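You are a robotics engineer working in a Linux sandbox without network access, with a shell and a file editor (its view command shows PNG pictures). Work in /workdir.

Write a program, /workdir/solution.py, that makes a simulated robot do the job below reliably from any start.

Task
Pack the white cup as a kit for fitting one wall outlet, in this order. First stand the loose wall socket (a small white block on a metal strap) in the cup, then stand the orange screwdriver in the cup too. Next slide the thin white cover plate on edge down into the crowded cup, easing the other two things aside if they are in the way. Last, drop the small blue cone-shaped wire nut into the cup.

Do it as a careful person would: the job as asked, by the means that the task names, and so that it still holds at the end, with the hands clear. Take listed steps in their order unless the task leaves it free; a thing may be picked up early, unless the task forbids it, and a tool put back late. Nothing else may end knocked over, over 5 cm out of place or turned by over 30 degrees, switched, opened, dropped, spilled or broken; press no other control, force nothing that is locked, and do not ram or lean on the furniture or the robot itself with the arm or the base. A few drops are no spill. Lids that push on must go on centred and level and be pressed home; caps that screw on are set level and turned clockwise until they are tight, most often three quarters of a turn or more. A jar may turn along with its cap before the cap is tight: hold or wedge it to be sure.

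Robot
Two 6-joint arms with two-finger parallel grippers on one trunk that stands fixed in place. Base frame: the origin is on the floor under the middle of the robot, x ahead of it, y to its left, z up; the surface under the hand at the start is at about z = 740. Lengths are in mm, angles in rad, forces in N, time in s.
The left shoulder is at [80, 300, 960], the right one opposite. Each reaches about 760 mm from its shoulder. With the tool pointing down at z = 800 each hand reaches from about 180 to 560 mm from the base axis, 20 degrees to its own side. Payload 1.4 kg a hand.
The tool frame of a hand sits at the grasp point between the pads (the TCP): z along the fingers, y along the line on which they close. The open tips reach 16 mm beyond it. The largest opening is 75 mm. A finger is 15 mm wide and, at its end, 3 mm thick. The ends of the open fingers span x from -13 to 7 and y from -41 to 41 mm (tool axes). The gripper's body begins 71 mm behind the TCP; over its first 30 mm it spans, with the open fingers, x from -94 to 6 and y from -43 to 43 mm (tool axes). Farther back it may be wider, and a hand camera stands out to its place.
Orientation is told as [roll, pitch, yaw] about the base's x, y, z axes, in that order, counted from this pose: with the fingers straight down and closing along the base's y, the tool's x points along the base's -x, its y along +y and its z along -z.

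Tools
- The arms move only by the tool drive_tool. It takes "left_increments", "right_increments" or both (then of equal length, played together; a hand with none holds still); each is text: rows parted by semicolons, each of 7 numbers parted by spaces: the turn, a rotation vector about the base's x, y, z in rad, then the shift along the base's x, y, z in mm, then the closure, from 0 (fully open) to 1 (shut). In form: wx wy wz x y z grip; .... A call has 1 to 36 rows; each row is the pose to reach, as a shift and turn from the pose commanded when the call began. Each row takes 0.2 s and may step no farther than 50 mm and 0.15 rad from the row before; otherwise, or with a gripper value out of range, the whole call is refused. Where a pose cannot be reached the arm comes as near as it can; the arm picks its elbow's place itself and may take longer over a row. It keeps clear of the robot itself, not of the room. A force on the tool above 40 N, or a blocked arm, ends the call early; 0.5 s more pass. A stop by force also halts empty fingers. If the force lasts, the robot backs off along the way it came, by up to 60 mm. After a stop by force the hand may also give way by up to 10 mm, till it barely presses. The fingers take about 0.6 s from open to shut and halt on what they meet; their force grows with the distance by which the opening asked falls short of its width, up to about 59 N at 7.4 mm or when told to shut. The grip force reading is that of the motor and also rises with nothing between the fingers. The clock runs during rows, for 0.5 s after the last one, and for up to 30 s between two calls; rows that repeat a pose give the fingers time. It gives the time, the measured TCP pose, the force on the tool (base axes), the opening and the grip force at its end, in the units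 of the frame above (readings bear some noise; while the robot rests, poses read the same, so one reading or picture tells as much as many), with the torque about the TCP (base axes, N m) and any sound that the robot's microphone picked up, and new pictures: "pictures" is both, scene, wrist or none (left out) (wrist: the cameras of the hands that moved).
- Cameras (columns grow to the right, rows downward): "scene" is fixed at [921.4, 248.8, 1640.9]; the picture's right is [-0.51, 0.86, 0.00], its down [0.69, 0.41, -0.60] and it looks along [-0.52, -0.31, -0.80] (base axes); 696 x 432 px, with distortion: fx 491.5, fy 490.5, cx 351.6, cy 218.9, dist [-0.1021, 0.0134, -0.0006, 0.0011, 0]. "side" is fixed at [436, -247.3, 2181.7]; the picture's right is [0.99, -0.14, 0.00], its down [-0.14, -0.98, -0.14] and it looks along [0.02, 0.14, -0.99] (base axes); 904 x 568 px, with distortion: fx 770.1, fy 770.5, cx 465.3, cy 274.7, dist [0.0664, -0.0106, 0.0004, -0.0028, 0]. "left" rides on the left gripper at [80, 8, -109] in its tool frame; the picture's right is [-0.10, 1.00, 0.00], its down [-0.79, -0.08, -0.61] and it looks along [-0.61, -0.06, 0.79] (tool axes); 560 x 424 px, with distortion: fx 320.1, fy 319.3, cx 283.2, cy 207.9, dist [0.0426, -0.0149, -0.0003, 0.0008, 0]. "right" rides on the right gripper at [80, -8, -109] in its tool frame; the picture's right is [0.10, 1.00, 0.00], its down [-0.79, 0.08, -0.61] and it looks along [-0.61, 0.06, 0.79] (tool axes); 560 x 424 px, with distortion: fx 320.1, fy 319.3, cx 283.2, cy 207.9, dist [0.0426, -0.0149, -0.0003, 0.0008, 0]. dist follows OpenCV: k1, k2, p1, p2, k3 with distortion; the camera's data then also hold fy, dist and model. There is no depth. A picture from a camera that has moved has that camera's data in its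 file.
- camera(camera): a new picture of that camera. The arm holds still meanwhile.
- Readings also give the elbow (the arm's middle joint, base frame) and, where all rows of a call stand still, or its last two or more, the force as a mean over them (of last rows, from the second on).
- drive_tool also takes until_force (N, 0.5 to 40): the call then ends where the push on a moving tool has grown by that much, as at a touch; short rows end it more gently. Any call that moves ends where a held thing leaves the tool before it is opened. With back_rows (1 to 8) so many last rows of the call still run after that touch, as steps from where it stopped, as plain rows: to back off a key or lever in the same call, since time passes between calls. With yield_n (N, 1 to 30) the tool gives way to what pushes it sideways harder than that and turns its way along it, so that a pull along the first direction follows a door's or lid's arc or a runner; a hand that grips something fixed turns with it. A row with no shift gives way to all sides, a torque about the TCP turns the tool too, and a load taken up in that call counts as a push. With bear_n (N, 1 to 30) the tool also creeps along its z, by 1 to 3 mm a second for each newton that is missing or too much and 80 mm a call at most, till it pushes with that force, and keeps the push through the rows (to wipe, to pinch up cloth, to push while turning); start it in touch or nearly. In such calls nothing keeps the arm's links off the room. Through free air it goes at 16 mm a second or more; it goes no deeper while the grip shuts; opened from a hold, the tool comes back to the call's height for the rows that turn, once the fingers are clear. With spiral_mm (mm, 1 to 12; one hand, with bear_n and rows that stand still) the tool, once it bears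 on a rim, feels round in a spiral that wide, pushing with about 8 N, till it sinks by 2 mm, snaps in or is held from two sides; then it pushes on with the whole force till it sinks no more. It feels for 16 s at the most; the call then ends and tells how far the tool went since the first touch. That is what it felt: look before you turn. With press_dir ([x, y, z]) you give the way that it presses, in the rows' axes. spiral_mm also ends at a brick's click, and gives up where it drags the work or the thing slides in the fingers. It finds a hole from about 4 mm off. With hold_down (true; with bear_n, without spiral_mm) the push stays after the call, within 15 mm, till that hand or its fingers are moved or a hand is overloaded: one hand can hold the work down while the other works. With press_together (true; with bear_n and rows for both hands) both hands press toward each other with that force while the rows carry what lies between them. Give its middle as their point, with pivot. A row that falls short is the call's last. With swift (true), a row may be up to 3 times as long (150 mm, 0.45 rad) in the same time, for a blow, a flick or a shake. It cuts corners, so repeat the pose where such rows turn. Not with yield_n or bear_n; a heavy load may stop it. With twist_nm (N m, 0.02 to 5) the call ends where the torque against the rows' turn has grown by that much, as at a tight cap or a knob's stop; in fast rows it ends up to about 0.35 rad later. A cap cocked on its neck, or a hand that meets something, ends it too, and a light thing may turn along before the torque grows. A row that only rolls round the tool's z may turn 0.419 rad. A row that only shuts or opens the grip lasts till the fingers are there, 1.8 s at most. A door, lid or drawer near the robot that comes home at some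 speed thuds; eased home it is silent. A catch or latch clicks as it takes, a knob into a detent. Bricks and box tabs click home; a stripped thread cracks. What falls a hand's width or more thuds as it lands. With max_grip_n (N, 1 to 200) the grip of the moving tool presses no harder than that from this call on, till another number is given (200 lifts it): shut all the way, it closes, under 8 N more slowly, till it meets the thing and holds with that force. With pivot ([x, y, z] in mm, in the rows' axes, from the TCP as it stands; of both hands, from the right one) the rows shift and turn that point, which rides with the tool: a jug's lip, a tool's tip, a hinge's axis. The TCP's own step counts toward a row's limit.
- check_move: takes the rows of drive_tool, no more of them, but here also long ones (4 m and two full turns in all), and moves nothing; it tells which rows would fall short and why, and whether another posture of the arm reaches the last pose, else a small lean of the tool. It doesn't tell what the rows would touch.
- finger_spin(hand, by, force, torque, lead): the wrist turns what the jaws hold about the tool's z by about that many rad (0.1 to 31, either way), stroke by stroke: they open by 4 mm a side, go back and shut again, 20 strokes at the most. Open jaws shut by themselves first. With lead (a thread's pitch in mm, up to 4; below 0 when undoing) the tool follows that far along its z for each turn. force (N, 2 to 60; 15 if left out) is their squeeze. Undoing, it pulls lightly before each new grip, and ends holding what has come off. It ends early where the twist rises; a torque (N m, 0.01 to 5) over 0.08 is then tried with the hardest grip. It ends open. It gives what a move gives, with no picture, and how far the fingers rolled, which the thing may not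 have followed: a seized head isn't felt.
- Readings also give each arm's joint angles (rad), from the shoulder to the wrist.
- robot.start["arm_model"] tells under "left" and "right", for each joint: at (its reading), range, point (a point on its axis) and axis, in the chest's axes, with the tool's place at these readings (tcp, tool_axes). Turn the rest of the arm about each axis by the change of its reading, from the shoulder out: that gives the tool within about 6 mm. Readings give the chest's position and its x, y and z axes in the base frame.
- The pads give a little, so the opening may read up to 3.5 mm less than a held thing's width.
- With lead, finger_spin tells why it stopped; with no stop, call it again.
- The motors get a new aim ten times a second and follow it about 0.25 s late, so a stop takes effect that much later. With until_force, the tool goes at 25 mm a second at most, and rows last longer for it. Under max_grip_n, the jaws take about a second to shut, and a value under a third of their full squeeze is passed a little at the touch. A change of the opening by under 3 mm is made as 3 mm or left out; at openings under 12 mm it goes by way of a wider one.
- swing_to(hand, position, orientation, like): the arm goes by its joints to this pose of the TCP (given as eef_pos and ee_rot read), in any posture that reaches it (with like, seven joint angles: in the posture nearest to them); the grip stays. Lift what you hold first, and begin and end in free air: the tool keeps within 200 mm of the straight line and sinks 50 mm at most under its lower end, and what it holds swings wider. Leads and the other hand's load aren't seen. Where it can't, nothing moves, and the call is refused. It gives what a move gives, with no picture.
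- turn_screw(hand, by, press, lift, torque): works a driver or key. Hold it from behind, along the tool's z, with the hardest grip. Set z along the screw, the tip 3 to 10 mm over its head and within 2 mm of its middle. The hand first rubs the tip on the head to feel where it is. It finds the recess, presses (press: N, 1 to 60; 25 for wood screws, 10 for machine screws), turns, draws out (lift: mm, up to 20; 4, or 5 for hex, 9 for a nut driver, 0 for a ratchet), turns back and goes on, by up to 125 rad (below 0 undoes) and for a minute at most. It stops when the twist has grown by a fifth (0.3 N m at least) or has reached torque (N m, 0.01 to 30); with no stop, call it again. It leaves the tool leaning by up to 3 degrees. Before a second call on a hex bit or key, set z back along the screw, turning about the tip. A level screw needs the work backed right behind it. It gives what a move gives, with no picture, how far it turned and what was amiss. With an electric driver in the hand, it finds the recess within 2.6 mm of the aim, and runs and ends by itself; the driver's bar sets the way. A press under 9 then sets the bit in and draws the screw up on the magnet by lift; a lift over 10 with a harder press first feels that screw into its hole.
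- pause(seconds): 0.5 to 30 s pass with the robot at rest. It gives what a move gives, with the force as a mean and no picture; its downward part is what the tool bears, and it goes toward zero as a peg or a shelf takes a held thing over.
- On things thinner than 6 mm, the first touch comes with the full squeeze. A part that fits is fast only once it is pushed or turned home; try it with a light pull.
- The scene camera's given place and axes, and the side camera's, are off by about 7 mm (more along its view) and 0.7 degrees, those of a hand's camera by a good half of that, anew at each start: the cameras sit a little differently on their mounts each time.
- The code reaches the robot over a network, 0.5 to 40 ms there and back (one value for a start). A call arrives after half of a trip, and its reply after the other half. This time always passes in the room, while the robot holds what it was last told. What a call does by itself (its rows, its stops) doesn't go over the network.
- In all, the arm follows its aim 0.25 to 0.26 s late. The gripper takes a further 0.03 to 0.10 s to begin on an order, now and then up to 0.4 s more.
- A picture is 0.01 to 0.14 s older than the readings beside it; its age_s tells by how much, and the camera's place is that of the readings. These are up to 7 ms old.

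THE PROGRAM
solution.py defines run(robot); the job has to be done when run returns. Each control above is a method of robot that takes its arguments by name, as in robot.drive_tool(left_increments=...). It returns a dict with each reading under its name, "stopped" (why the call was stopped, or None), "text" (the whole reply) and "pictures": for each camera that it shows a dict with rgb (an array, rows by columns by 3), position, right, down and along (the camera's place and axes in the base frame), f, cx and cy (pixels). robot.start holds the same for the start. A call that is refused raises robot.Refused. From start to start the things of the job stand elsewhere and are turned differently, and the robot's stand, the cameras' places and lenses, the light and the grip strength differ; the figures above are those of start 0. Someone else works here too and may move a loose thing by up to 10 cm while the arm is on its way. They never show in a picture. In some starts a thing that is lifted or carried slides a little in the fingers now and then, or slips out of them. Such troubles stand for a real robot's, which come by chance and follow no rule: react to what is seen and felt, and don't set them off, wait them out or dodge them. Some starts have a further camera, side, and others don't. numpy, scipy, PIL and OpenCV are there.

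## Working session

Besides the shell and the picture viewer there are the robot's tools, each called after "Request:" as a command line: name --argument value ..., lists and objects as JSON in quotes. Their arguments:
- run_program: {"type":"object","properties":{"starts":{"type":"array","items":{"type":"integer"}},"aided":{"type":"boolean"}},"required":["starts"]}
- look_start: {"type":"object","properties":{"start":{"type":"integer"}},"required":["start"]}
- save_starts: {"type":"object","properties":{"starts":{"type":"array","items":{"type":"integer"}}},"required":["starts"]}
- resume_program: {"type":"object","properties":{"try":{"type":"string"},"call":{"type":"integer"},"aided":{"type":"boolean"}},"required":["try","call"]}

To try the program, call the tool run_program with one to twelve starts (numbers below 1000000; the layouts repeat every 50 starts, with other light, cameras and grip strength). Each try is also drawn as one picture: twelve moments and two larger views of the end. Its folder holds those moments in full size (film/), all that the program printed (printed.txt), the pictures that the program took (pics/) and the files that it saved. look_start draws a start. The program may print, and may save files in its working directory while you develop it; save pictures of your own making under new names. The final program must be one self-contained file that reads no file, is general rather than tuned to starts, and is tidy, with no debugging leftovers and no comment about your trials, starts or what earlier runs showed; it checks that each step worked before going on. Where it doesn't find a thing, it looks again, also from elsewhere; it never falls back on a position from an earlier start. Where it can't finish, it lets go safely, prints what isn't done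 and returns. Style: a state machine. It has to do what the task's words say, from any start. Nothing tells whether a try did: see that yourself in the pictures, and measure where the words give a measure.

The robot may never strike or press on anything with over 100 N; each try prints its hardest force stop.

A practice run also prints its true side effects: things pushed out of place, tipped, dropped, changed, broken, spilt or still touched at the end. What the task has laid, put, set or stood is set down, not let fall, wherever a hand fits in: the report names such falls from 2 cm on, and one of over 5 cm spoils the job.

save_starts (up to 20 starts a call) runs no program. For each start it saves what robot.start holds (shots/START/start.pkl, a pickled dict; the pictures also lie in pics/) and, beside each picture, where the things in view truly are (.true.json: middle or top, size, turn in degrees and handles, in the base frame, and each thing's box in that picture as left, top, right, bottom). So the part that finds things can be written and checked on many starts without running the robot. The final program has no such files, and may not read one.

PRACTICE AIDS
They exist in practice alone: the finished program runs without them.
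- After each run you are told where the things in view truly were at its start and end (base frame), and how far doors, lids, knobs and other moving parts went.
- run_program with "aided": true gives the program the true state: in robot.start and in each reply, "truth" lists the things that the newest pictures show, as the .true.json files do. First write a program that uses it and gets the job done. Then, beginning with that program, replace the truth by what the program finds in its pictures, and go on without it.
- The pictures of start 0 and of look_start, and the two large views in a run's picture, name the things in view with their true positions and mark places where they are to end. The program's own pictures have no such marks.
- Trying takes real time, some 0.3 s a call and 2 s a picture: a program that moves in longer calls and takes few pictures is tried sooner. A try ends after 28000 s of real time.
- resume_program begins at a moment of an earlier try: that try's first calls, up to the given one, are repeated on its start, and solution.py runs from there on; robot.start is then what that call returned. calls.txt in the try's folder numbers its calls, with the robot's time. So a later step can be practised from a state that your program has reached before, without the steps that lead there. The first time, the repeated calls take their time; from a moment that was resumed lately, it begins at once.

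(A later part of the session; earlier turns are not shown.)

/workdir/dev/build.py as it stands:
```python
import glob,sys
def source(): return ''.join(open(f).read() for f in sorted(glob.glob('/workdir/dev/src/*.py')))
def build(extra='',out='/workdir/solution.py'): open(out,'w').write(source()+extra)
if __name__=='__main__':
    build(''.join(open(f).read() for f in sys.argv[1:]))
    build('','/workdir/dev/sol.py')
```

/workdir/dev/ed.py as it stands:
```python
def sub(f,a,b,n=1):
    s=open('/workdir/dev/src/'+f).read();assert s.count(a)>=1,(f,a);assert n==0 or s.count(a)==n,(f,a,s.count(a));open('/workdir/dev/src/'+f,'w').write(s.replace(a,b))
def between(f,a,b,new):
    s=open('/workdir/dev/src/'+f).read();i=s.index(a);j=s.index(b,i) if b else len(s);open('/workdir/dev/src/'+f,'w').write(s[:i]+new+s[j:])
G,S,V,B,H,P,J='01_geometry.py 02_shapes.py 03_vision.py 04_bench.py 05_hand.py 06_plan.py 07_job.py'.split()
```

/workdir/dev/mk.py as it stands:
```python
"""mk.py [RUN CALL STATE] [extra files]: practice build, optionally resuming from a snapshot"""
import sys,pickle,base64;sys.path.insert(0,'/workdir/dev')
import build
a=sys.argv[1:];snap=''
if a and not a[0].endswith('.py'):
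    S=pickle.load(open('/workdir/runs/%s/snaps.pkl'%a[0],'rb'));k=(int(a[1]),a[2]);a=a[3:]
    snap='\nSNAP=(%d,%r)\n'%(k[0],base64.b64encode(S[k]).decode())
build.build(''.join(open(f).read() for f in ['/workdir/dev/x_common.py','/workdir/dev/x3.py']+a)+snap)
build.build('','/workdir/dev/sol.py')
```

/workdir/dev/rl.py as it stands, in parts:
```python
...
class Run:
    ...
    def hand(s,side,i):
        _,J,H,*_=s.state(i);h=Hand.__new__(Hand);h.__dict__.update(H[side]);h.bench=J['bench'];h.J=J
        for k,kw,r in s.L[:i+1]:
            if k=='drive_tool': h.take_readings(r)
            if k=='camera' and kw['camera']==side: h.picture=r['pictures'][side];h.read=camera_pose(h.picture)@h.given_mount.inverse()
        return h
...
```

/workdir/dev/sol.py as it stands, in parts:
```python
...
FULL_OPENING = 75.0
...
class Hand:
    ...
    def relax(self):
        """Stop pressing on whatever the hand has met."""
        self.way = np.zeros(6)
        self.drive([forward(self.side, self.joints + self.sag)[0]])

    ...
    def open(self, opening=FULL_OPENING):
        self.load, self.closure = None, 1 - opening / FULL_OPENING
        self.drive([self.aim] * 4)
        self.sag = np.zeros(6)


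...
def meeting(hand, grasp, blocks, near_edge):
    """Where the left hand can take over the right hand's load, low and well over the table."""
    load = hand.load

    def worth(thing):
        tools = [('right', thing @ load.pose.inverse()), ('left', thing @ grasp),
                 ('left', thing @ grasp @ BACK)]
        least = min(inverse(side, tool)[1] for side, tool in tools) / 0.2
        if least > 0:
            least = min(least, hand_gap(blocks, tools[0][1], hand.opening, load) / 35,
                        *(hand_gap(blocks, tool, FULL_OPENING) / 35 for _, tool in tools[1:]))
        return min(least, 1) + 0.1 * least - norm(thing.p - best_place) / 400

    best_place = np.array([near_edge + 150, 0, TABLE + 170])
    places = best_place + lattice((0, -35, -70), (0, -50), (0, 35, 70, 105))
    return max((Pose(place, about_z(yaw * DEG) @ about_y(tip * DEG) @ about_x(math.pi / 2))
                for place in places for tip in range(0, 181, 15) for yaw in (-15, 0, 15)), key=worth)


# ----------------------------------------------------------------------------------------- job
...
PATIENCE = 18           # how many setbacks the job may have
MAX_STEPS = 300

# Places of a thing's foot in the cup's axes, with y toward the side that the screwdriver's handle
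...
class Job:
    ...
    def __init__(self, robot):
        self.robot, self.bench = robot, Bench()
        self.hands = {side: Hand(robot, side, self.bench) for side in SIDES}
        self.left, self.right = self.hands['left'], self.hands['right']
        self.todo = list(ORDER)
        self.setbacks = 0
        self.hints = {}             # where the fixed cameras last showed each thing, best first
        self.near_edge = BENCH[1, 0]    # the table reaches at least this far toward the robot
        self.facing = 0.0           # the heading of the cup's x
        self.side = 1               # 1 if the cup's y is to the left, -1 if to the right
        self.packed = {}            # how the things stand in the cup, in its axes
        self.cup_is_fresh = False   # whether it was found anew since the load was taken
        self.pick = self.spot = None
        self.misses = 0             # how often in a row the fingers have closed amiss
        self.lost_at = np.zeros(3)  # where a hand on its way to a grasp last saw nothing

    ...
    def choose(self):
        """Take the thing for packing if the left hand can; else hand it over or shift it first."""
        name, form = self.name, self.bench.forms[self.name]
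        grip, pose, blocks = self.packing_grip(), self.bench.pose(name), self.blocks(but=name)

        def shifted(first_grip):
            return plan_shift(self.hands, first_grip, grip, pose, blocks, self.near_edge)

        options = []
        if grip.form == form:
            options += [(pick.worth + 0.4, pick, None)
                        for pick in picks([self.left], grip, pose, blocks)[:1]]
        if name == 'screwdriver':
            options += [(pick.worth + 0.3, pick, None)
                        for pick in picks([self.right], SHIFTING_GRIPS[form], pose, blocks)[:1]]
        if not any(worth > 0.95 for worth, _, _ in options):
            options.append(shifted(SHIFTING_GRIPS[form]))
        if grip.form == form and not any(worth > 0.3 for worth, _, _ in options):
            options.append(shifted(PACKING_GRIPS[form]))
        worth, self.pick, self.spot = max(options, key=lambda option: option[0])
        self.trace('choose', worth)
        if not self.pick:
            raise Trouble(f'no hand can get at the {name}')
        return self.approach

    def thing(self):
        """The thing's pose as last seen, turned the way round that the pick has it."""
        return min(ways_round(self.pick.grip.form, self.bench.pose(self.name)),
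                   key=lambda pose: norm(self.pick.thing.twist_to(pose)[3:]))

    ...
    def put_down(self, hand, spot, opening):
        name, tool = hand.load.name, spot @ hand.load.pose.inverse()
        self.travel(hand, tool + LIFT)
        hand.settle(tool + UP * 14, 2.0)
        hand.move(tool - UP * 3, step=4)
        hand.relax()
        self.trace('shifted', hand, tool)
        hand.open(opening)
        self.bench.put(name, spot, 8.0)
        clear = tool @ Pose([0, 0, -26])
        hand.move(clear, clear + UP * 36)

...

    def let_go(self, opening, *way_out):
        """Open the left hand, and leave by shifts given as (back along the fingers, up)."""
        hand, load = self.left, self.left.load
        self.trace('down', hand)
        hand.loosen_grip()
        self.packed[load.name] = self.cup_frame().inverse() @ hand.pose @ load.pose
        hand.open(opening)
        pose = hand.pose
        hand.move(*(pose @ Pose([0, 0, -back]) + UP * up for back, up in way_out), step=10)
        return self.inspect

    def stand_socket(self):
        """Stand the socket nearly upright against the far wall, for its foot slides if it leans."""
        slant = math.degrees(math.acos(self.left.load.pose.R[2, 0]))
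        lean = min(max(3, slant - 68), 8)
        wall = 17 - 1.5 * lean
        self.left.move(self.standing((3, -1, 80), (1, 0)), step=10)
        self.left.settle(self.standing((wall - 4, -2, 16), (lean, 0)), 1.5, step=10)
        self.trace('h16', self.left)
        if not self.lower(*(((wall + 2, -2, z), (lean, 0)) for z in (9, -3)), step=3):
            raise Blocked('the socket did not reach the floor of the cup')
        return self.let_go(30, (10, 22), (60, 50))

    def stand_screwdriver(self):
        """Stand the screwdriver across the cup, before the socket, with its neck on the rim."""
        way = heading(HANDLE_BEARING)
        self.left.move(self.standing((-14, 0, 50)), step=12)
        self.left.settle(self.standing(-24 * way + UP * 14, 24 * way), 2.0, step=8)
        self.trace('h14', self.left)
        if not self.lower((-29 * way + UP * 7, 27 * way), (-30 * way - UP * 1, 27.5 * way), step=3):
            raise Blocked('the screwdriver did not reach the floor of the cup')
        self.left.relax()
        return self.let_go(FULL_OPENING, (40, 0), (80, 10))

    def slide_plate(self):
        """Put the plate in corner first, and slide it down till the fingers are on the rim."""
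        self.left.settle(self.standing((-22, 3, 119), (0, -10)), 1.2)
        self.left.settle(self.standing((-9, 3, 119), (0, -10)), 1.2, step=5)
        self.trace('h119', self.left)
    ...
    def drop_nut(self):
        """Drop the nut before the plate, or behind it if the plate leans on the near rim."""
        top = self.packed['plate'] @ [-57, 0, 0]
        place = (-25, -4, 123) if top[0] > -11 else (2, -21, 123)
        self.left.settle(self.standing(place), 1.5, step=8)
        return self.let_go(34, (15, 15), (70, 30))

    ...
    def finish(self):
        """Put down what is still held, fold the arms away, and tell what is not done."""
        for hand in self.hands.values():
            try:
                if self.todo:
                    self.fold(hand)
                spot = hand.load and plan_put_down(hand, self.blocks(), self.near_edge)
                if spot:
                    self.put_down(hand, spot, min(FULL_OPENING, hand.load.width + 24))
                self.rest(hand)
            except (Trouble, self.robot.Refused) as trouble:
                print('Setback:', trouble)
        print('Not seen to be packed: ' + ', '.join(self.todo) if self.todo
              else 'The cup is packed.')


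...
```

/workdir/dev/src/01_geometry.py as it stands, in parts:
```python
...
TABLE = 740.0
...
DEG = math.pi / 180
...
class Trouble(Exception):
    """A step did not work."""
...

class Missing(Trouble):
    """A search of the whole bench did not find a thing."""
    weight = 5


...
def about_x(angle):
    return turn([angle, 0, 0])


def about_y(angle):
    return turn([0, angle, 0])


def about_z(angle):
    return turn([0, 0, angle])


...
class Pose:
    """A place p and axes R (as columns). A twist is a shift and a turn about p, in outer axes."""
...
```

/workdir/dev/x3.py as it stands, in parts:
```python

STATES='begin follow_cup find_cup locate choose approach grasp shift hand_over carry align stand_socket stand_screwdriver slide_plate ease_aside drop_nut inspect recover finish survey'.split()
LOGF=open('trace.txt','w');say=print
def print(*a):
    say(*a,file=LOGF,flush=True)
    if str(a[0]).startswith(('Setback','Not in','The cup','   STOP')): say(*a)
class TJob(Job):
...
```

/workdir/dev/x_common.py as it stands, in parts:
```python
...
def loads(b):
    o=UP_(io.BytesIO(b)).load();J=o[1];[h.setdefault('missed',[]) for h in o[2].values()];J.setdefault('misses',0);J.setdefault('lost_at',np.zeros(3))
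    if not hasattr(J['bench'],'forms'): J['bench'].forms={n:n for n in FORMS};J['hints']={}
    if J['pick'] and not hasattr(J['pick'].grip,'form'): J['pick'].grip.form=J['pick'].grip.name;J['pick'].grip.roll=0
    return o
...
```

```bash
cd /workdir; python3 - <<'E'
exec(open('dev/ed.py').read())
sub(P,"best_place = np.array([near_edge + 150, 0, TABLE + 170])","best_place = np.array([min(near_edge + 150, 520), 0, TABLE + 205])")
sub(P,"(0, -50), (0, 35, 70, 105))","(0, -50), (0, 35, 70))")
sub(P,"""    return max((Pose(place, about_z(yaw * DEG) @ about_y(tip * DEG) @ about_x(math.pi / 2))
                for place in places for tip in range(0, 181, 15) for yaw in (-15, 0, 15)), key=worth)
""","""    return max((Pose(place, about_z(yaw * DEG) @ about_y(tip * DEG) @ about_x(math.pi / 2))
                for place, tip, yaw in itertools.product(places, range(0, 181, 15), (-15, 0, 15))),
               key=worth)
""")
sub(G,'''class Missing(Trouble):
    """A search of the whole bench did not find a thing."""''','''class Missing(Trouble):
    """A thing was not found on the whole bench, or lies where no hand can get at it."""''')
sub(J,"raise Trouble(f'no hand can get at the {name}')","raise Missing(f'no hand can get at the {name}')")
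sub(J,'''    def let_go(self, opening, *way_out):
        """Open the left hand, and leave by shifts given as (back along the fingers, up)."""''','''    def let_go(self, openings, *way_out):
        """Open the left hand by stages, and leave by shifts (back along the fingers, up)."""''')
sub(J,'''        hand.open(opening)
        pose = hand.pose
''','''        for opening in openings:
            hand.open(opening)
        pose = hand.pose
''')
sub(J,"self.let_go(30, (10, 22), (60, 50))","self.let_go([21.5, 25, 30], (10, 22), (60, 50))")
sub(J,"self.let_go(FULL_OPENING, (40, 0), (80, 10))","self.let_go([FULL_OPENING], (40, 0), (80, 10))")
sub(J,"self.let_go(34, (15, 15), (70, 30))","self.let_go([34], (15, 15), (70, 30))")
sub(J,'''        self.left.relax()
        return self.let_go(FULL_OPENING, (20, 4), (70, 25))

    def ease_aside(self):
        """Ease what stops the plate toward the far wall, and draw the plate out to try again."""
        foot = self.foot() * [1, 0, 1]
''','''        return self.leave_plate

    def leave_plate(self):
        self.left.relax()
        return self.let_go([FULL_OPENING], (20, 4), (70, 25))

    def ease_aside(self):
        """Ease what stops the plate toward the far wall, and draw the plate out to try again.

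        What has not given way after a few tries is jammed, and more would only push the cup off.
        """
        foot = self.foot() * [1, 0, 1]
        self.easings += 1
        if self.easings > MAX_EASINGS and foot[2] < 55:
            self.flaws.append(f'The plate stopped {foot[2]:.0f} mm short of the floor of the cup.')
            return self.leave_plate
''')
sub(J,"MAX_STEPS = 300\n","MAX_EASINGS = 3\nMAX_STEPS = 300\n")
sub(J,"        self.lost_at = np.zeros(3)","        self.easings = 0            # how often something has been in the plate's way\n        self.flaws = []             # what was done, but not as it should be\n        self.lost_at = np.zeros(3)")
sub(J,'''        print('Not seen to be packed: ' + ', '.join(self.todo) if self.todo
              else 'The cup is packed.')''','''        if self.todo:
            self.flaws.append('Not seen to be packed: ' + ', '.join(self.todo))
        print('\\n'.join(self.flaws) or 'The cup is packed.')''')
s=open('dev/x_common.py').read().replace("J.setdefault('misses',0);","J.setdefault('misses',0);J.setdefault('easings',0);J.setdefault('flaws',[]);");open('dev/x_common.py','w').write(s)
s=open('dev/x3.py').read().replace("ease_aside drop_nut","ease_aside leave_plate drop_nut").replace("'Not in','The cup'","'Not ','The cup','The plate'");open('dev/x3.py','w').write(s)
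E
python3 dev/mk.py 062_start7441 78 hand_over; python3 - <<'E'
import pickle
print([k for k in pickle.load(open('/workdir/runs/062_start7441/snaps.pkl','rb'))][:30])
print([k for k in pickle.load(open('/workdir/runs/062_start7055/snaps.pkl','rb'))][:60])
E
```

```text
[(0, 'begin'), (0, 'survey'), (4, 'find_cup'), (8, 'locate'), (11, 'choose'), (11, 'approach'), (13, 'grasp'), (20, 'carry'), (23, 'align'), (27, 'stand_socket'), (35, 'inspect'), (37, 'locate'), (40, 'choose'), (40, 'approach'), (42, 'grasp'), (50, 'recover'), (53, 'locate'), (55, 'choose'), (55, 'approach'), (57, 'grasp'), (64, 'recover'), (67, 'locate'), (69, 'choose'), (69, 'approach'), (71, 'grasp'), (78, 'hand_over'), (99, 'recover'), (103, 'hand_over'), (119, 'recover'), (123, 'hand_over')]
[(0, 'begin'), (0, 'survey'), (4, 'find_cup'), (8, 'locate'), (11, 'choose'), (11, 'approach'), (13, 'grasp'), (24, 'shift'), (30, 'choose'), (30, 'approach'), (32, 'grasp'), (42, 'recover'), (45, 'locate'), (47, 'choose'), (47, 'approach'), (49, 'grasp'), (56, 'recover'), (59, 'locate'), (61, 'choose'), (61, 'approach'), (63, 'grasp'), (69, 'carry'), (72, 'align'), (77, 'stand_socket'), (78, 'recover'), (81, 'inspect'), (83, 'locate'), (86, 'choose'), (86, 'approach'), (88, 'grasp'), (102, 'hand_over'), (117, 'carry'), (120, 'align'), (127, 'stand_screwdriver'), (134, 'inspect'), (136, 'locate'), (138, 'choose'), (138, 'approach'), (141, 'grasp'), (157, 'shift'), (167, 'choose'), (167, 'approach'), (170, 'choose'), (170, 'approach'), (172, 'grasp'), (182, 'carry'), (184, 'align'), (192, 'slide_plate'), (203, 'ease_aside'), (204, 'recover'), (206, 'carry'), (209, 'align'), (214, 'slide_plate'), (223, 'ease_aside'), (224, 'recover'), (226, 'carry'), (228, 'align'), (232, 'slide_plate'), (239, 'ease_aside'), (240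, 'recover')]
```

Request:
resume_program --try "062_start7441" --call 78 --aided true

```text
start 7441: the program ran to its end; ended at 377 s after 137 calls; force stops 0; side effects: none; picture: runs/068_start7441/film.png
truly, at the start (base frame, mm): unfitted wall receptacle middle [485.0, 338.0, 752.0], turned 19.0 degrees; wash cup top [657.0, 25.0, 744.0], turned 162.0 degrees; cross screwdriver middle [442.0, -347.0, 755.0], turned 171.0 degrees; outlet cover plate middle [444.0, -45.0, 743.0], turned 90.0 degrees; wire nut middle [391.0, 70.0, 752.0], turned -86.0 degrees; pendulum lock middle [589.0, -340.0, 787.0], turned to -0.0 degrees (shut 0.0, open 44.0); flagging tape middle [510.0, -158.0, 755.0], turned -90.0 degrees; laser level switch middle [624.0, -339.0, 841.0], turned to -0.0 degrees (shut 0.0, open 44.0); laser level middle [630.0, -350.0, 787.0], turned -75.0 degrees; stud finder middle [470.0, -530.0, 756.0], turned 70.0 degrees; stud finder switch middle [455.0, -570.0, 778.0], turned to -0.0 degrees (shut 0.0, open 44.0); electrical box middle [630.0, -530.0, 775.0], turned -40.0 degrees; wire nut middle [704.0, 424.0, 755.0], turned -97.0 degrees; wire nut middle [732.0, 392.0, 755.0], turned -87.0 degrees; brush cup middle [657.0, 25.0, 795.0], turned 162.0 degrees; wire nut middle [760.0, 361.0, 755.0], turned -171.0 degrees
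truly, at the end (base frame, mm): unfitted wall receptacle middle [681.0, 11.0, 795.0], turned -119.0 degrees; wash cup top [663.0, 21.0, 744.0], turned 164.0 degrees; cross screwdriver middle [674.0, 31.0, 835.0], turned -123.0 degrees; outlet cover plate middle [652.0, 27.0, 801.0], turned -118.0 degrees; wire nut middle [655.0, 46.0, 750.0], turned -50.0 degrees; stud finder middle [470.0, -530.0, 756.0], turned 70.0 degrees; stud finder switch middle [455.0, -570.0, 778.0], turned to -0.0 degrees (shut 0.0, open 44.0); pendulum lock middle [589.0, -340.0, 787.0], turned to -0.0 degrees (shut 0.0, open 44.0); laser level switch middle [624.0, -339.0, 841.0], turned to -0.0 degrees (shut 0.0, open 44.0); flagging tape middle [510.0, -158.0, 755.0], turned -90.0 degrees; laser level middle [630.0, -350.0, 787.0], turned -75.0 degrees; electrical box middle [630.0, -530.0, 775.0], turned -40.0 degrees
truly, parts that move: pendulum lock turns from 0 (shut) to 44 (open) degrees: -0 at the start, -0 to -0 on the way, -0 at the end; laser level switch turns from 0 (shut) to 44 (open) degrees: -0 at the start, -0 to -0 on the way, -0 at the end; stud finder switch turns from 0 (shut) to 44 (open) degrees: -0 at the start, -0 to -0 on the way, -0 at the end; voltage pen switch turns from 0 (shut) to 44 (open) degrees: -0 at the start, -0 to -0 on the way, -0 at the end; print button slides from 0 (shut) to 3 (open) mm: -0 at the start, -0 to -0 on the way, -0 at the end; label dial turns from 0 (shut) to 120 (open) degrees: 0 at the start, 0 to 0 on the way, 0 at the end
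The cup is packed.
```

```bash
cd /workdir; cut -c1-230 runs/068_start7441/trace.txt | head -40; python3 dev/mk.py 062_start7055 192 slide_plate
```

```text
 78   141s hand_over screwdriver
      #6 meet 0.47/0.83 [-7.5 -2.1 23.1] [0.3 1.9 0.1] est c [ 25.1  -2.8 102.3] slant 81.7 TRUE c [ 38.5 -10.4  88.8] slant 81.5
      #12 meet 0.53/0.78 [-3.1  0.8  6.4] [-0.1 -8.   0.7] est c [51.  -0.  51.5] slant 71.7 TRUE c [67.9 -8.3 32. ] slant 78.6
      #16 gripped 27.0 42.4
 97   180s carry screwdriver
101   189s align screwdriver
      #25 see cup 0.64/0.97  pre [-2.   0.5  0.4] err [ 1.9 -0.3]
      #25 watch 0.77/0.63 [-18.3  -0.3  -3. ] [-0.1  7.8  0. ] mid [-34.6  -0.5 230.7] lean 8.1 cup err [1.9 0.6]  | scr [-38  -9 226] t85 h[-30  -4 282] b31
      #30 hover foot [-17   1 129] mid [-18   1 231] cup err [1.9 0.6]  | scr [-19  -6 226] t86 h[-19  -1 282] b88 | soc [21 -3 51] t85
108   200s stand_screwdriver screwdriver
      #33 h14 foot [ -7 -21  13] mid [  6  18 106] cup err [1.9 0.6]  | scr [  6   9 106] t63 h[ 12  35 156] b76 | soc [21 -3 51] t85
      #34 h-1 foot [ -8 -27   2] mid [ 7 18 92] cup err [1.9 0.6]  | scr [ 7  9 93] t59 h[ 15  38 141] b75 | soc [21 -3 51] t85
      #35 down foot [ -7 -27   3] mid [ 7 18 94] cup err [1.9 0.6]  | scr [ 7  9 94] t59 h[ 15  38 142] b75 | soc [21 -3 51] t85
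116   212s inspect screwdriver
      #40 see cup 0.61/0.93  pre [-1.9 -0.4  0.2] err [ 1.2 -1.5]
      #40 see cup 0.61/0.93  pre [-1.2  0.6  0.2] err [ 1.1 -1.6]
      #40 inspect 0.83/0.58 mid [ 9. 18. 90.] lean [ 9. 28.] cup err [ 1.6 -1.1]  | scr [ 5 13 91] t56 h[ 13  44 137] b76 | soc [21 -3 51] t85
118   217s locate plate
      #42 see plate 0.83/0.98  pre [-2.9 -0.9  6.1] err [-0.2 -3.5]
120   220s choose plate
      #42 choose 0.98 ('right', array([ 3.,  0., 14.]), 100) [435.1 -20.  743. ]
120   220s approach plate
      #45 see plate 0.86/0.95  pre [1.  2.9 3.7] err [ 0.3 -1.7]
123   230s grasp plate
      #47 see plate 0.88/1.00  pre [-2.2  0.5  1.6] err [-0.1 -1.5]
      #50 at grasp off [-2.   1.1 -2.9] z 3.0 [5.1, 4.5, -0.2]
      #51 at grasp off [-2.   0.7 -2.4] z 2.5 [3.9, 5.4, 2.5]
      #52 at grasp off [-2.3 -1.3 -1.6] z 2.1 [1.8, 2.8, 2.5]
      #53 at grasp off [-2.  -5.4 -2.7] z 3.0 [-3.5, 0.1, 3.6]
      #54 gripped 69.0 31.4
133   246s shift plate
      #59 shifted off [-0.2 -1.  -1.8] z 1.8 [-1.5, -1.6, -0.5]
139   255s choose plate
      #61 choose 1.37 ('left', array([-55.,   0.,  17.]), 66) None
139   255s approach plate
      #64 see plate 0.92/0.86  pre [-0.9  0.8 -2.6] err [-3.7 -1.2]
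      #64 see nut 0.55/1.00  pre [1.4 1.5 0. ] err [-2.  -5.1]
142   266s grasp plate
      #67 see plate 0.90/0.82  pre [-0.2  0.  -1.4] err [-3.9 -1.2]
      #73 at grasp off [1.1 0.5 1. ] z -0.4 [-2.5, 4.5, 1.5]
```

Request:
resume_program --try "062_start7055" --call 192 --aided true

```text
start 7055: the program ran to its end; ended at 590 s after 125 calls; force stops 0; side effects: none; picture: runs/069_start7055/film.png
truly, at the start (base frame, mm): unfitted wall receptacle middle [514.0, 179.0, 752.0], turned -67.0 degrees; wash cup top [580.0, 70.0, 744.0], turned -165.0 degrees; cross screwdriver middle [448.0, -369.0, 755.0], turned 77.0 degrees; outlet cover plate middle [366.0, 3.0, 743.0], turned -63.0 degrees; wire nut middle [457.0, 17.0, 752.0], turned 71.0 degrees; flagging tape middle [460.0, -190.0, 755.0], turned -90.0 degrees; pendulum lock middle [539.0, -390.0, 787.0], turned to -0.0 degrees (shut 0.0, open 44.0); laser level switch middle [574.0, -389.0, 841.0], turned to -0.0 degrees (shut 0.0, open 44.0); laser level middle [580.0, -400.0, 787.0], turned -75.0 degrees; wire nut middle [654.0, 374.0, 755.0], turned -97.0 degrees; brush cup middle [580.0, 70.0, 795.0], turned -165.0 degrees; stud finder middle [420.0, -580.0, 756.0], turned 70.0 degrees; wire nut middle [682.0, 342.0, 755.0], turned -87.0 degrees; wire nut middle [654.0, 469.0, 755.0], turned -180.0 degrees; stud finder switch middle [405.0, -620.0, 778.0], turned to -0.0 degrees (shut 0.0, open 44.0); wire nut middle [710.0, 311.0, 755.0], turned -171.0 degrees
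truly, at the end (base frame, mm): unfitted wall receptacle middle [581.0, 57.0, 780.0], turned 158.0 degrees; cross screwdriver middle [595.0, 74.0, 834.0], turned -163.0 degrees; outlet cover plate middle [343.0, 359.0, 743.0], turned -11.0 degrees; wire nut middle [457.0, 17.0, 752.0], turned 71.0 degrees; laser level switch middle [574.0, -389.0, 841.0], turned to -0.0 degrees (shut 0.0, open 44.0); pendulum lock middle [539.0, -390.0, 787.0], turned to -0.0 degrees (shut 0.0, open 44.0); flagging tape middle [460.0, -190.0, 755.0], turned -90.0 degrees; stud finder middle [420.0, -580.0, 756.0], turned 70.0 degrees; laser level middle [580.0, -400.0, 787.0], turned -75.0 degrees; stud finder switch middle [405.0, -620.0, 778.0], turned to -0.0 degrees (shut 0.0, open 44.0); electrical box middle [580.0, -580.0, 775.0], turned -40.0 degrees; wire nut middle [654.0, 374.0, 755.0], turned -97.0 degrees; wire nut middle [654.0, 469.0, 755.0], turned -180.0 degrees
truly, parts that move: pendulum lock turns from 0 (shut) to 44 (open) degrees: -0 at the start, -0 to -0 on the way, -0 at the end; laser level switch turns from 0 (shut) to 44 (open) degrees: -0 at the start, -0 to -0 on the way, -0 at the end; stud finder switch turns from 0 (shut) to 44 (open) degrees: -0 at the start, -0 to -0 on the way, -0 at the end; voltage pen switch turns from 0 (shut) to 44 (open) degrees: -0 at the start, -0 to -0 on the way, -0 at the end; print button slides from 0 (shut) to 3 (open) mm: -0 at the start, -0 to -0 on the way, -0 at the end; label dial turns from 0 (shut) to 120 (open) degrees: 0 at the start, 0 to 0 on the way, 0 at the end
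Setback: something was in the way of the plate
Setback: something was in the way of the plate
Setback: something was in the way of the plate
Setback: something was in the way of the plate
Setback: something was in the way of the plate
Setback: something was in the way of the plate
Not seen to be packed: plate, nut
```

```bash
cd /workdir; grep -v "see \|watch\|hover" runs/069_start7055/trace.txt | cut -c1-200 | head -48; grep -n "inspect" runs/062_start7055/trace.txt | cut -c1-220
```

```text
192   340s slide_plate plate
      #5 h119 foot [ -8   3 120] mid [ -8  -7 176] cup err [-3.3  2.6]  | pla [-16  -6 173] t90 | scr [-3 19 91] t91 h[  5  44 141] b72 | soc [ 3 -3 36] t49
      #6 h103 foot [ -8   1 106] mid [ -8  -9 162] cup err [-3.3  2.6]  | pla [-16  -8 160] t89 | scr [-2 19 91] t91 h[  6  43 141] b72 | soc [ 3 -4 36] t49
      #8 h75 foot [-2  0 83] mid [ -4   0 140] cup err [-3.7  3.5]  | pla [-14  -1 138] t87 | scr [ 0 20 91] t91 h[ 10  43 141] b66 | soc [ 3 -4 36] t50
      #9 h48 foot [ 5 -1 67] mid [  1   0 124] cup err [-4.7  3.1]  | pla [-13   1 123] t87 | scr [ 2 20 90] t93 h[ 14  41 141] b61 | soc [ 3 -3 36] t50
201   352s ease_aside plate
Setback: something was in the way of the plate
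202   355s recover plate
204   364s carry plate
207   370s align plate
213   381s slide_plate plate
      #26 h119 foot [ -9   3 120] mid [ -9  -7 176] cup err [3.7 1.3]  | pla [-10 -11 174] t90 | scr [ 3 18 90] t93 h[ 16  40 141] b60 | soc [ 3 -4 36] t50
      #27 h103 foot [ -7   2 108] mid [ -7  -8 164] cup err [3.7 1.3]  | pla [ -9 -10 163] t90 | scr [ 4 18 90] t94 h[ 17  40 141] b58 | soc [ 4 -4 36] t50
      #28 h75 foot [-6  2 80] mid [ -6   2 137] cup err [0.2 1.9]  | pla [-14  -2 137] t87 | scr [ 4 18 90] t94 h[ 18  40 141] b56 | soc [ 3 -3 36] t50
      #29 h48 foot [ 3  2 64] mid [ -1   1 121] cup err [0.2 1.9]  | pla [-11  -2 121] t87 | scr [ 4 18 90] t94 h[ 19  39 141] b55 | soc [ 3 -3 36] t50
221   392s ease_aside plate
Setback: something was in the way of the plate
222   395s recover plate
224   404s carry plate
229   412s align plate
234   422s slide_plate plate
      #49 h119 foot [ -9   3 120] mid [ -9  -7 176] cup err [3.5 1.7]  | pla [ -9 -11 175] t90 | scr [ 5 19 90] t94 h[ 20  39 141] b55 | soc [ 3 -3 37] t50
      #50 h103 foot [ -7   4 106] mid [ -7  -6 162] cup err [3.5 1.7]  | pla [ -9 -10 162] t90 | scr [ 5 19 90] t94 h[ 20  39 141] b55 | soc [ 3 -3 37] t50
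      #51 h75 foot [-6  2 76] mid [ -6   2 133] cup err [1.6 0.9]  | pla [-11  -3 133] t88 | scr [ 5 18 90] t94 h[ 20  38 141] b53 | soc [ 3 -3 37] t50
      #52 h48 foot [ 6  0 70] mid [  2   0 126] cup err [-0.6  1. ]  | pla [ -9  -3 127] t87 | scr [ 6 18 90] t95 h[ 21  38 141] b53 | soc [ 4 -4 36] t50
244   434s ease_aside plate
Setback: something was in the way of the plate
245   437s recover plate
247   446s carry plate
249   452s align plate
256   463s slide_plate plate
      #67 h119 foot [ -9   2 119] mid [-10  -7 175] cup err [3.6 1.1]  | pla [-11 -10 174] t91 | scr [ 8 18 90] t94 h[ 25  35 141] b45 | soc [ 3 -4 37] t50
      #68 h103 foot [ -9   2 102] mid [-10  -7 158] cup err [3.6 1.1]  | pla [-11 -10 157] t90 | scr [ 8 18 90] t94 h[ 25  35 141] b45 | soc [ 3 -4 37] t50
      #69 h75 foot [-9  2 74] mid [ -9   1 131] cup err [4.5 1.5]  | pla [-10  -3 131] t90 | scr [ 8 18 90] t94 h[ 26  36 141] b45 | soc [ 3 -4 37] t50
      #70 h48 foot [ 4  1 70] mid [  0   1 127] cup err [2.3 1.6]  | pla [ -8  -4 127] t88 | scr [ 8 18 90] t94 h[ 26  36 141] b45 | soc [ 3 -4 36] t50
262   473s ease_aside plate
Setback: something was in the way of the plate
263   476s recover plate
265   485s carry plate
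268   491s align plate
275   503s slide_plate plate
      #93 h119 foot [ -9   3 120] mid [ -9  -7 176] cup err [3.7 1.4]  | pla [-11  -9 175] t90 | scr [ 9 17 90] t94 h[ 28  33 141] b40 | soc [ 3 -4 37] t50
      #94 h103 foot [-12   5 101] mid [-11  -5 157] cup err [3.7 1.4]  | pla [-13  -9 156] t90 | scr [ 9 17 90] t94 h[ 28  33 141] b40 | soc [ 3 -4 37] t50
      #95 h75 foot [-11   2  73] mid [-11   1 130] cup err [3.7 1.4]  | pla [-13  -3 130] t90 | scr [ 9 16 90] t94 h[ 28  33 141] b42 | soc [ 2 -5 37] t50
      #96 h48 foot [ 4  1 70] mid [  0   1 127] cup err [3.7 1.4]  | pla [ -8  -4 127] t88 | scr [ 9 16 90] t94 h[ 28  33 141] b42 | soc [ 2 -5 36] t50
288   518s ease_aside plate
Setback: something was in the way of the plate
289   520s recover plate
64: 81   146s inspect socket
67:      #83 inspect 0.42/0.21 mid [11.  5. 40.] lean [30. -2.] cup err [5.8 1.8]  | soc [ 1 -5 36] t50
91:134   242s inspect screwdriver
94:      #136 inspect 0.84/0.47 mid [-1. 20. 91.] lean [ 7. 26.] cup err [5.8 2.6]  | scr [-7 18 91] t89 h[ -4  43 141] b83 | soc [ 3 -4 36] t49
```

```bash
cd /workdir; python3 dev/mk.py; cat dev/verify.py; cat dev/t_rel.py
```

```text
"""verify.py RUN...: last true places relative to the cup"""
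exec(open('/workdir/dev/rl.py').read())
for run in sys.argv[1:]:
    R=Run(run);n=len(R.L)-1;c=R.truth(n,'cup');c0=R.truth(3,'cup');cp=np.array(c.get('top',c.get('centre')))[:2];o='%s cup moved %.0f'%(run,norm(cp-np.array(c0.get('top',c0.get('centre')))[:2]))
    for m in ORDER:
        t=R.truth(n,m);when=max(i for i in range(n+1) if any(x is t for x in R.L[i][2].get('truth') or []))
        o+=' | %s r%.0f z%.0f t%s'%(m[:3],norm(t['centre'][:2]-cp),t['centre'][2]-744,t.get('tilt'))+(' (-%d)'%(n-when) if n-when>4 else '')
    print(o)
exec(open('/workdir/dev/rl.py').read())
import glob
for f in sorted(glob.glob('/workdir/runs/0[3-9]*/trace.txt')):
    run=f.split('/')[-2]
    if int(run[:3])<31: continue
    try: R=Run(run)
    except Exception: continue
    if min(k[0] for k in R.S)>0 or not R.L[0][2].get('truth'): continue
    for i in R.calls('down'):
        if R.name_at(i)!='socket': continue
        J=R.state(i)[1];o=run
        for j in (i,i+1,i+2,i+3):
            c=R.truth(j,'cup');cp=c.get('top',c.get('centre'));C=Pose([*cp[:2],FLOOR],about_z(J['facing'])).inverse()
            t=R.truth(j,'socket');o+=' | %s t%d y%d'%((C@t['centre']).round().astype(int),t['tilt'],(t['yaw']-math.degrees(J['facing']))%180-90)
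        print(o)
```

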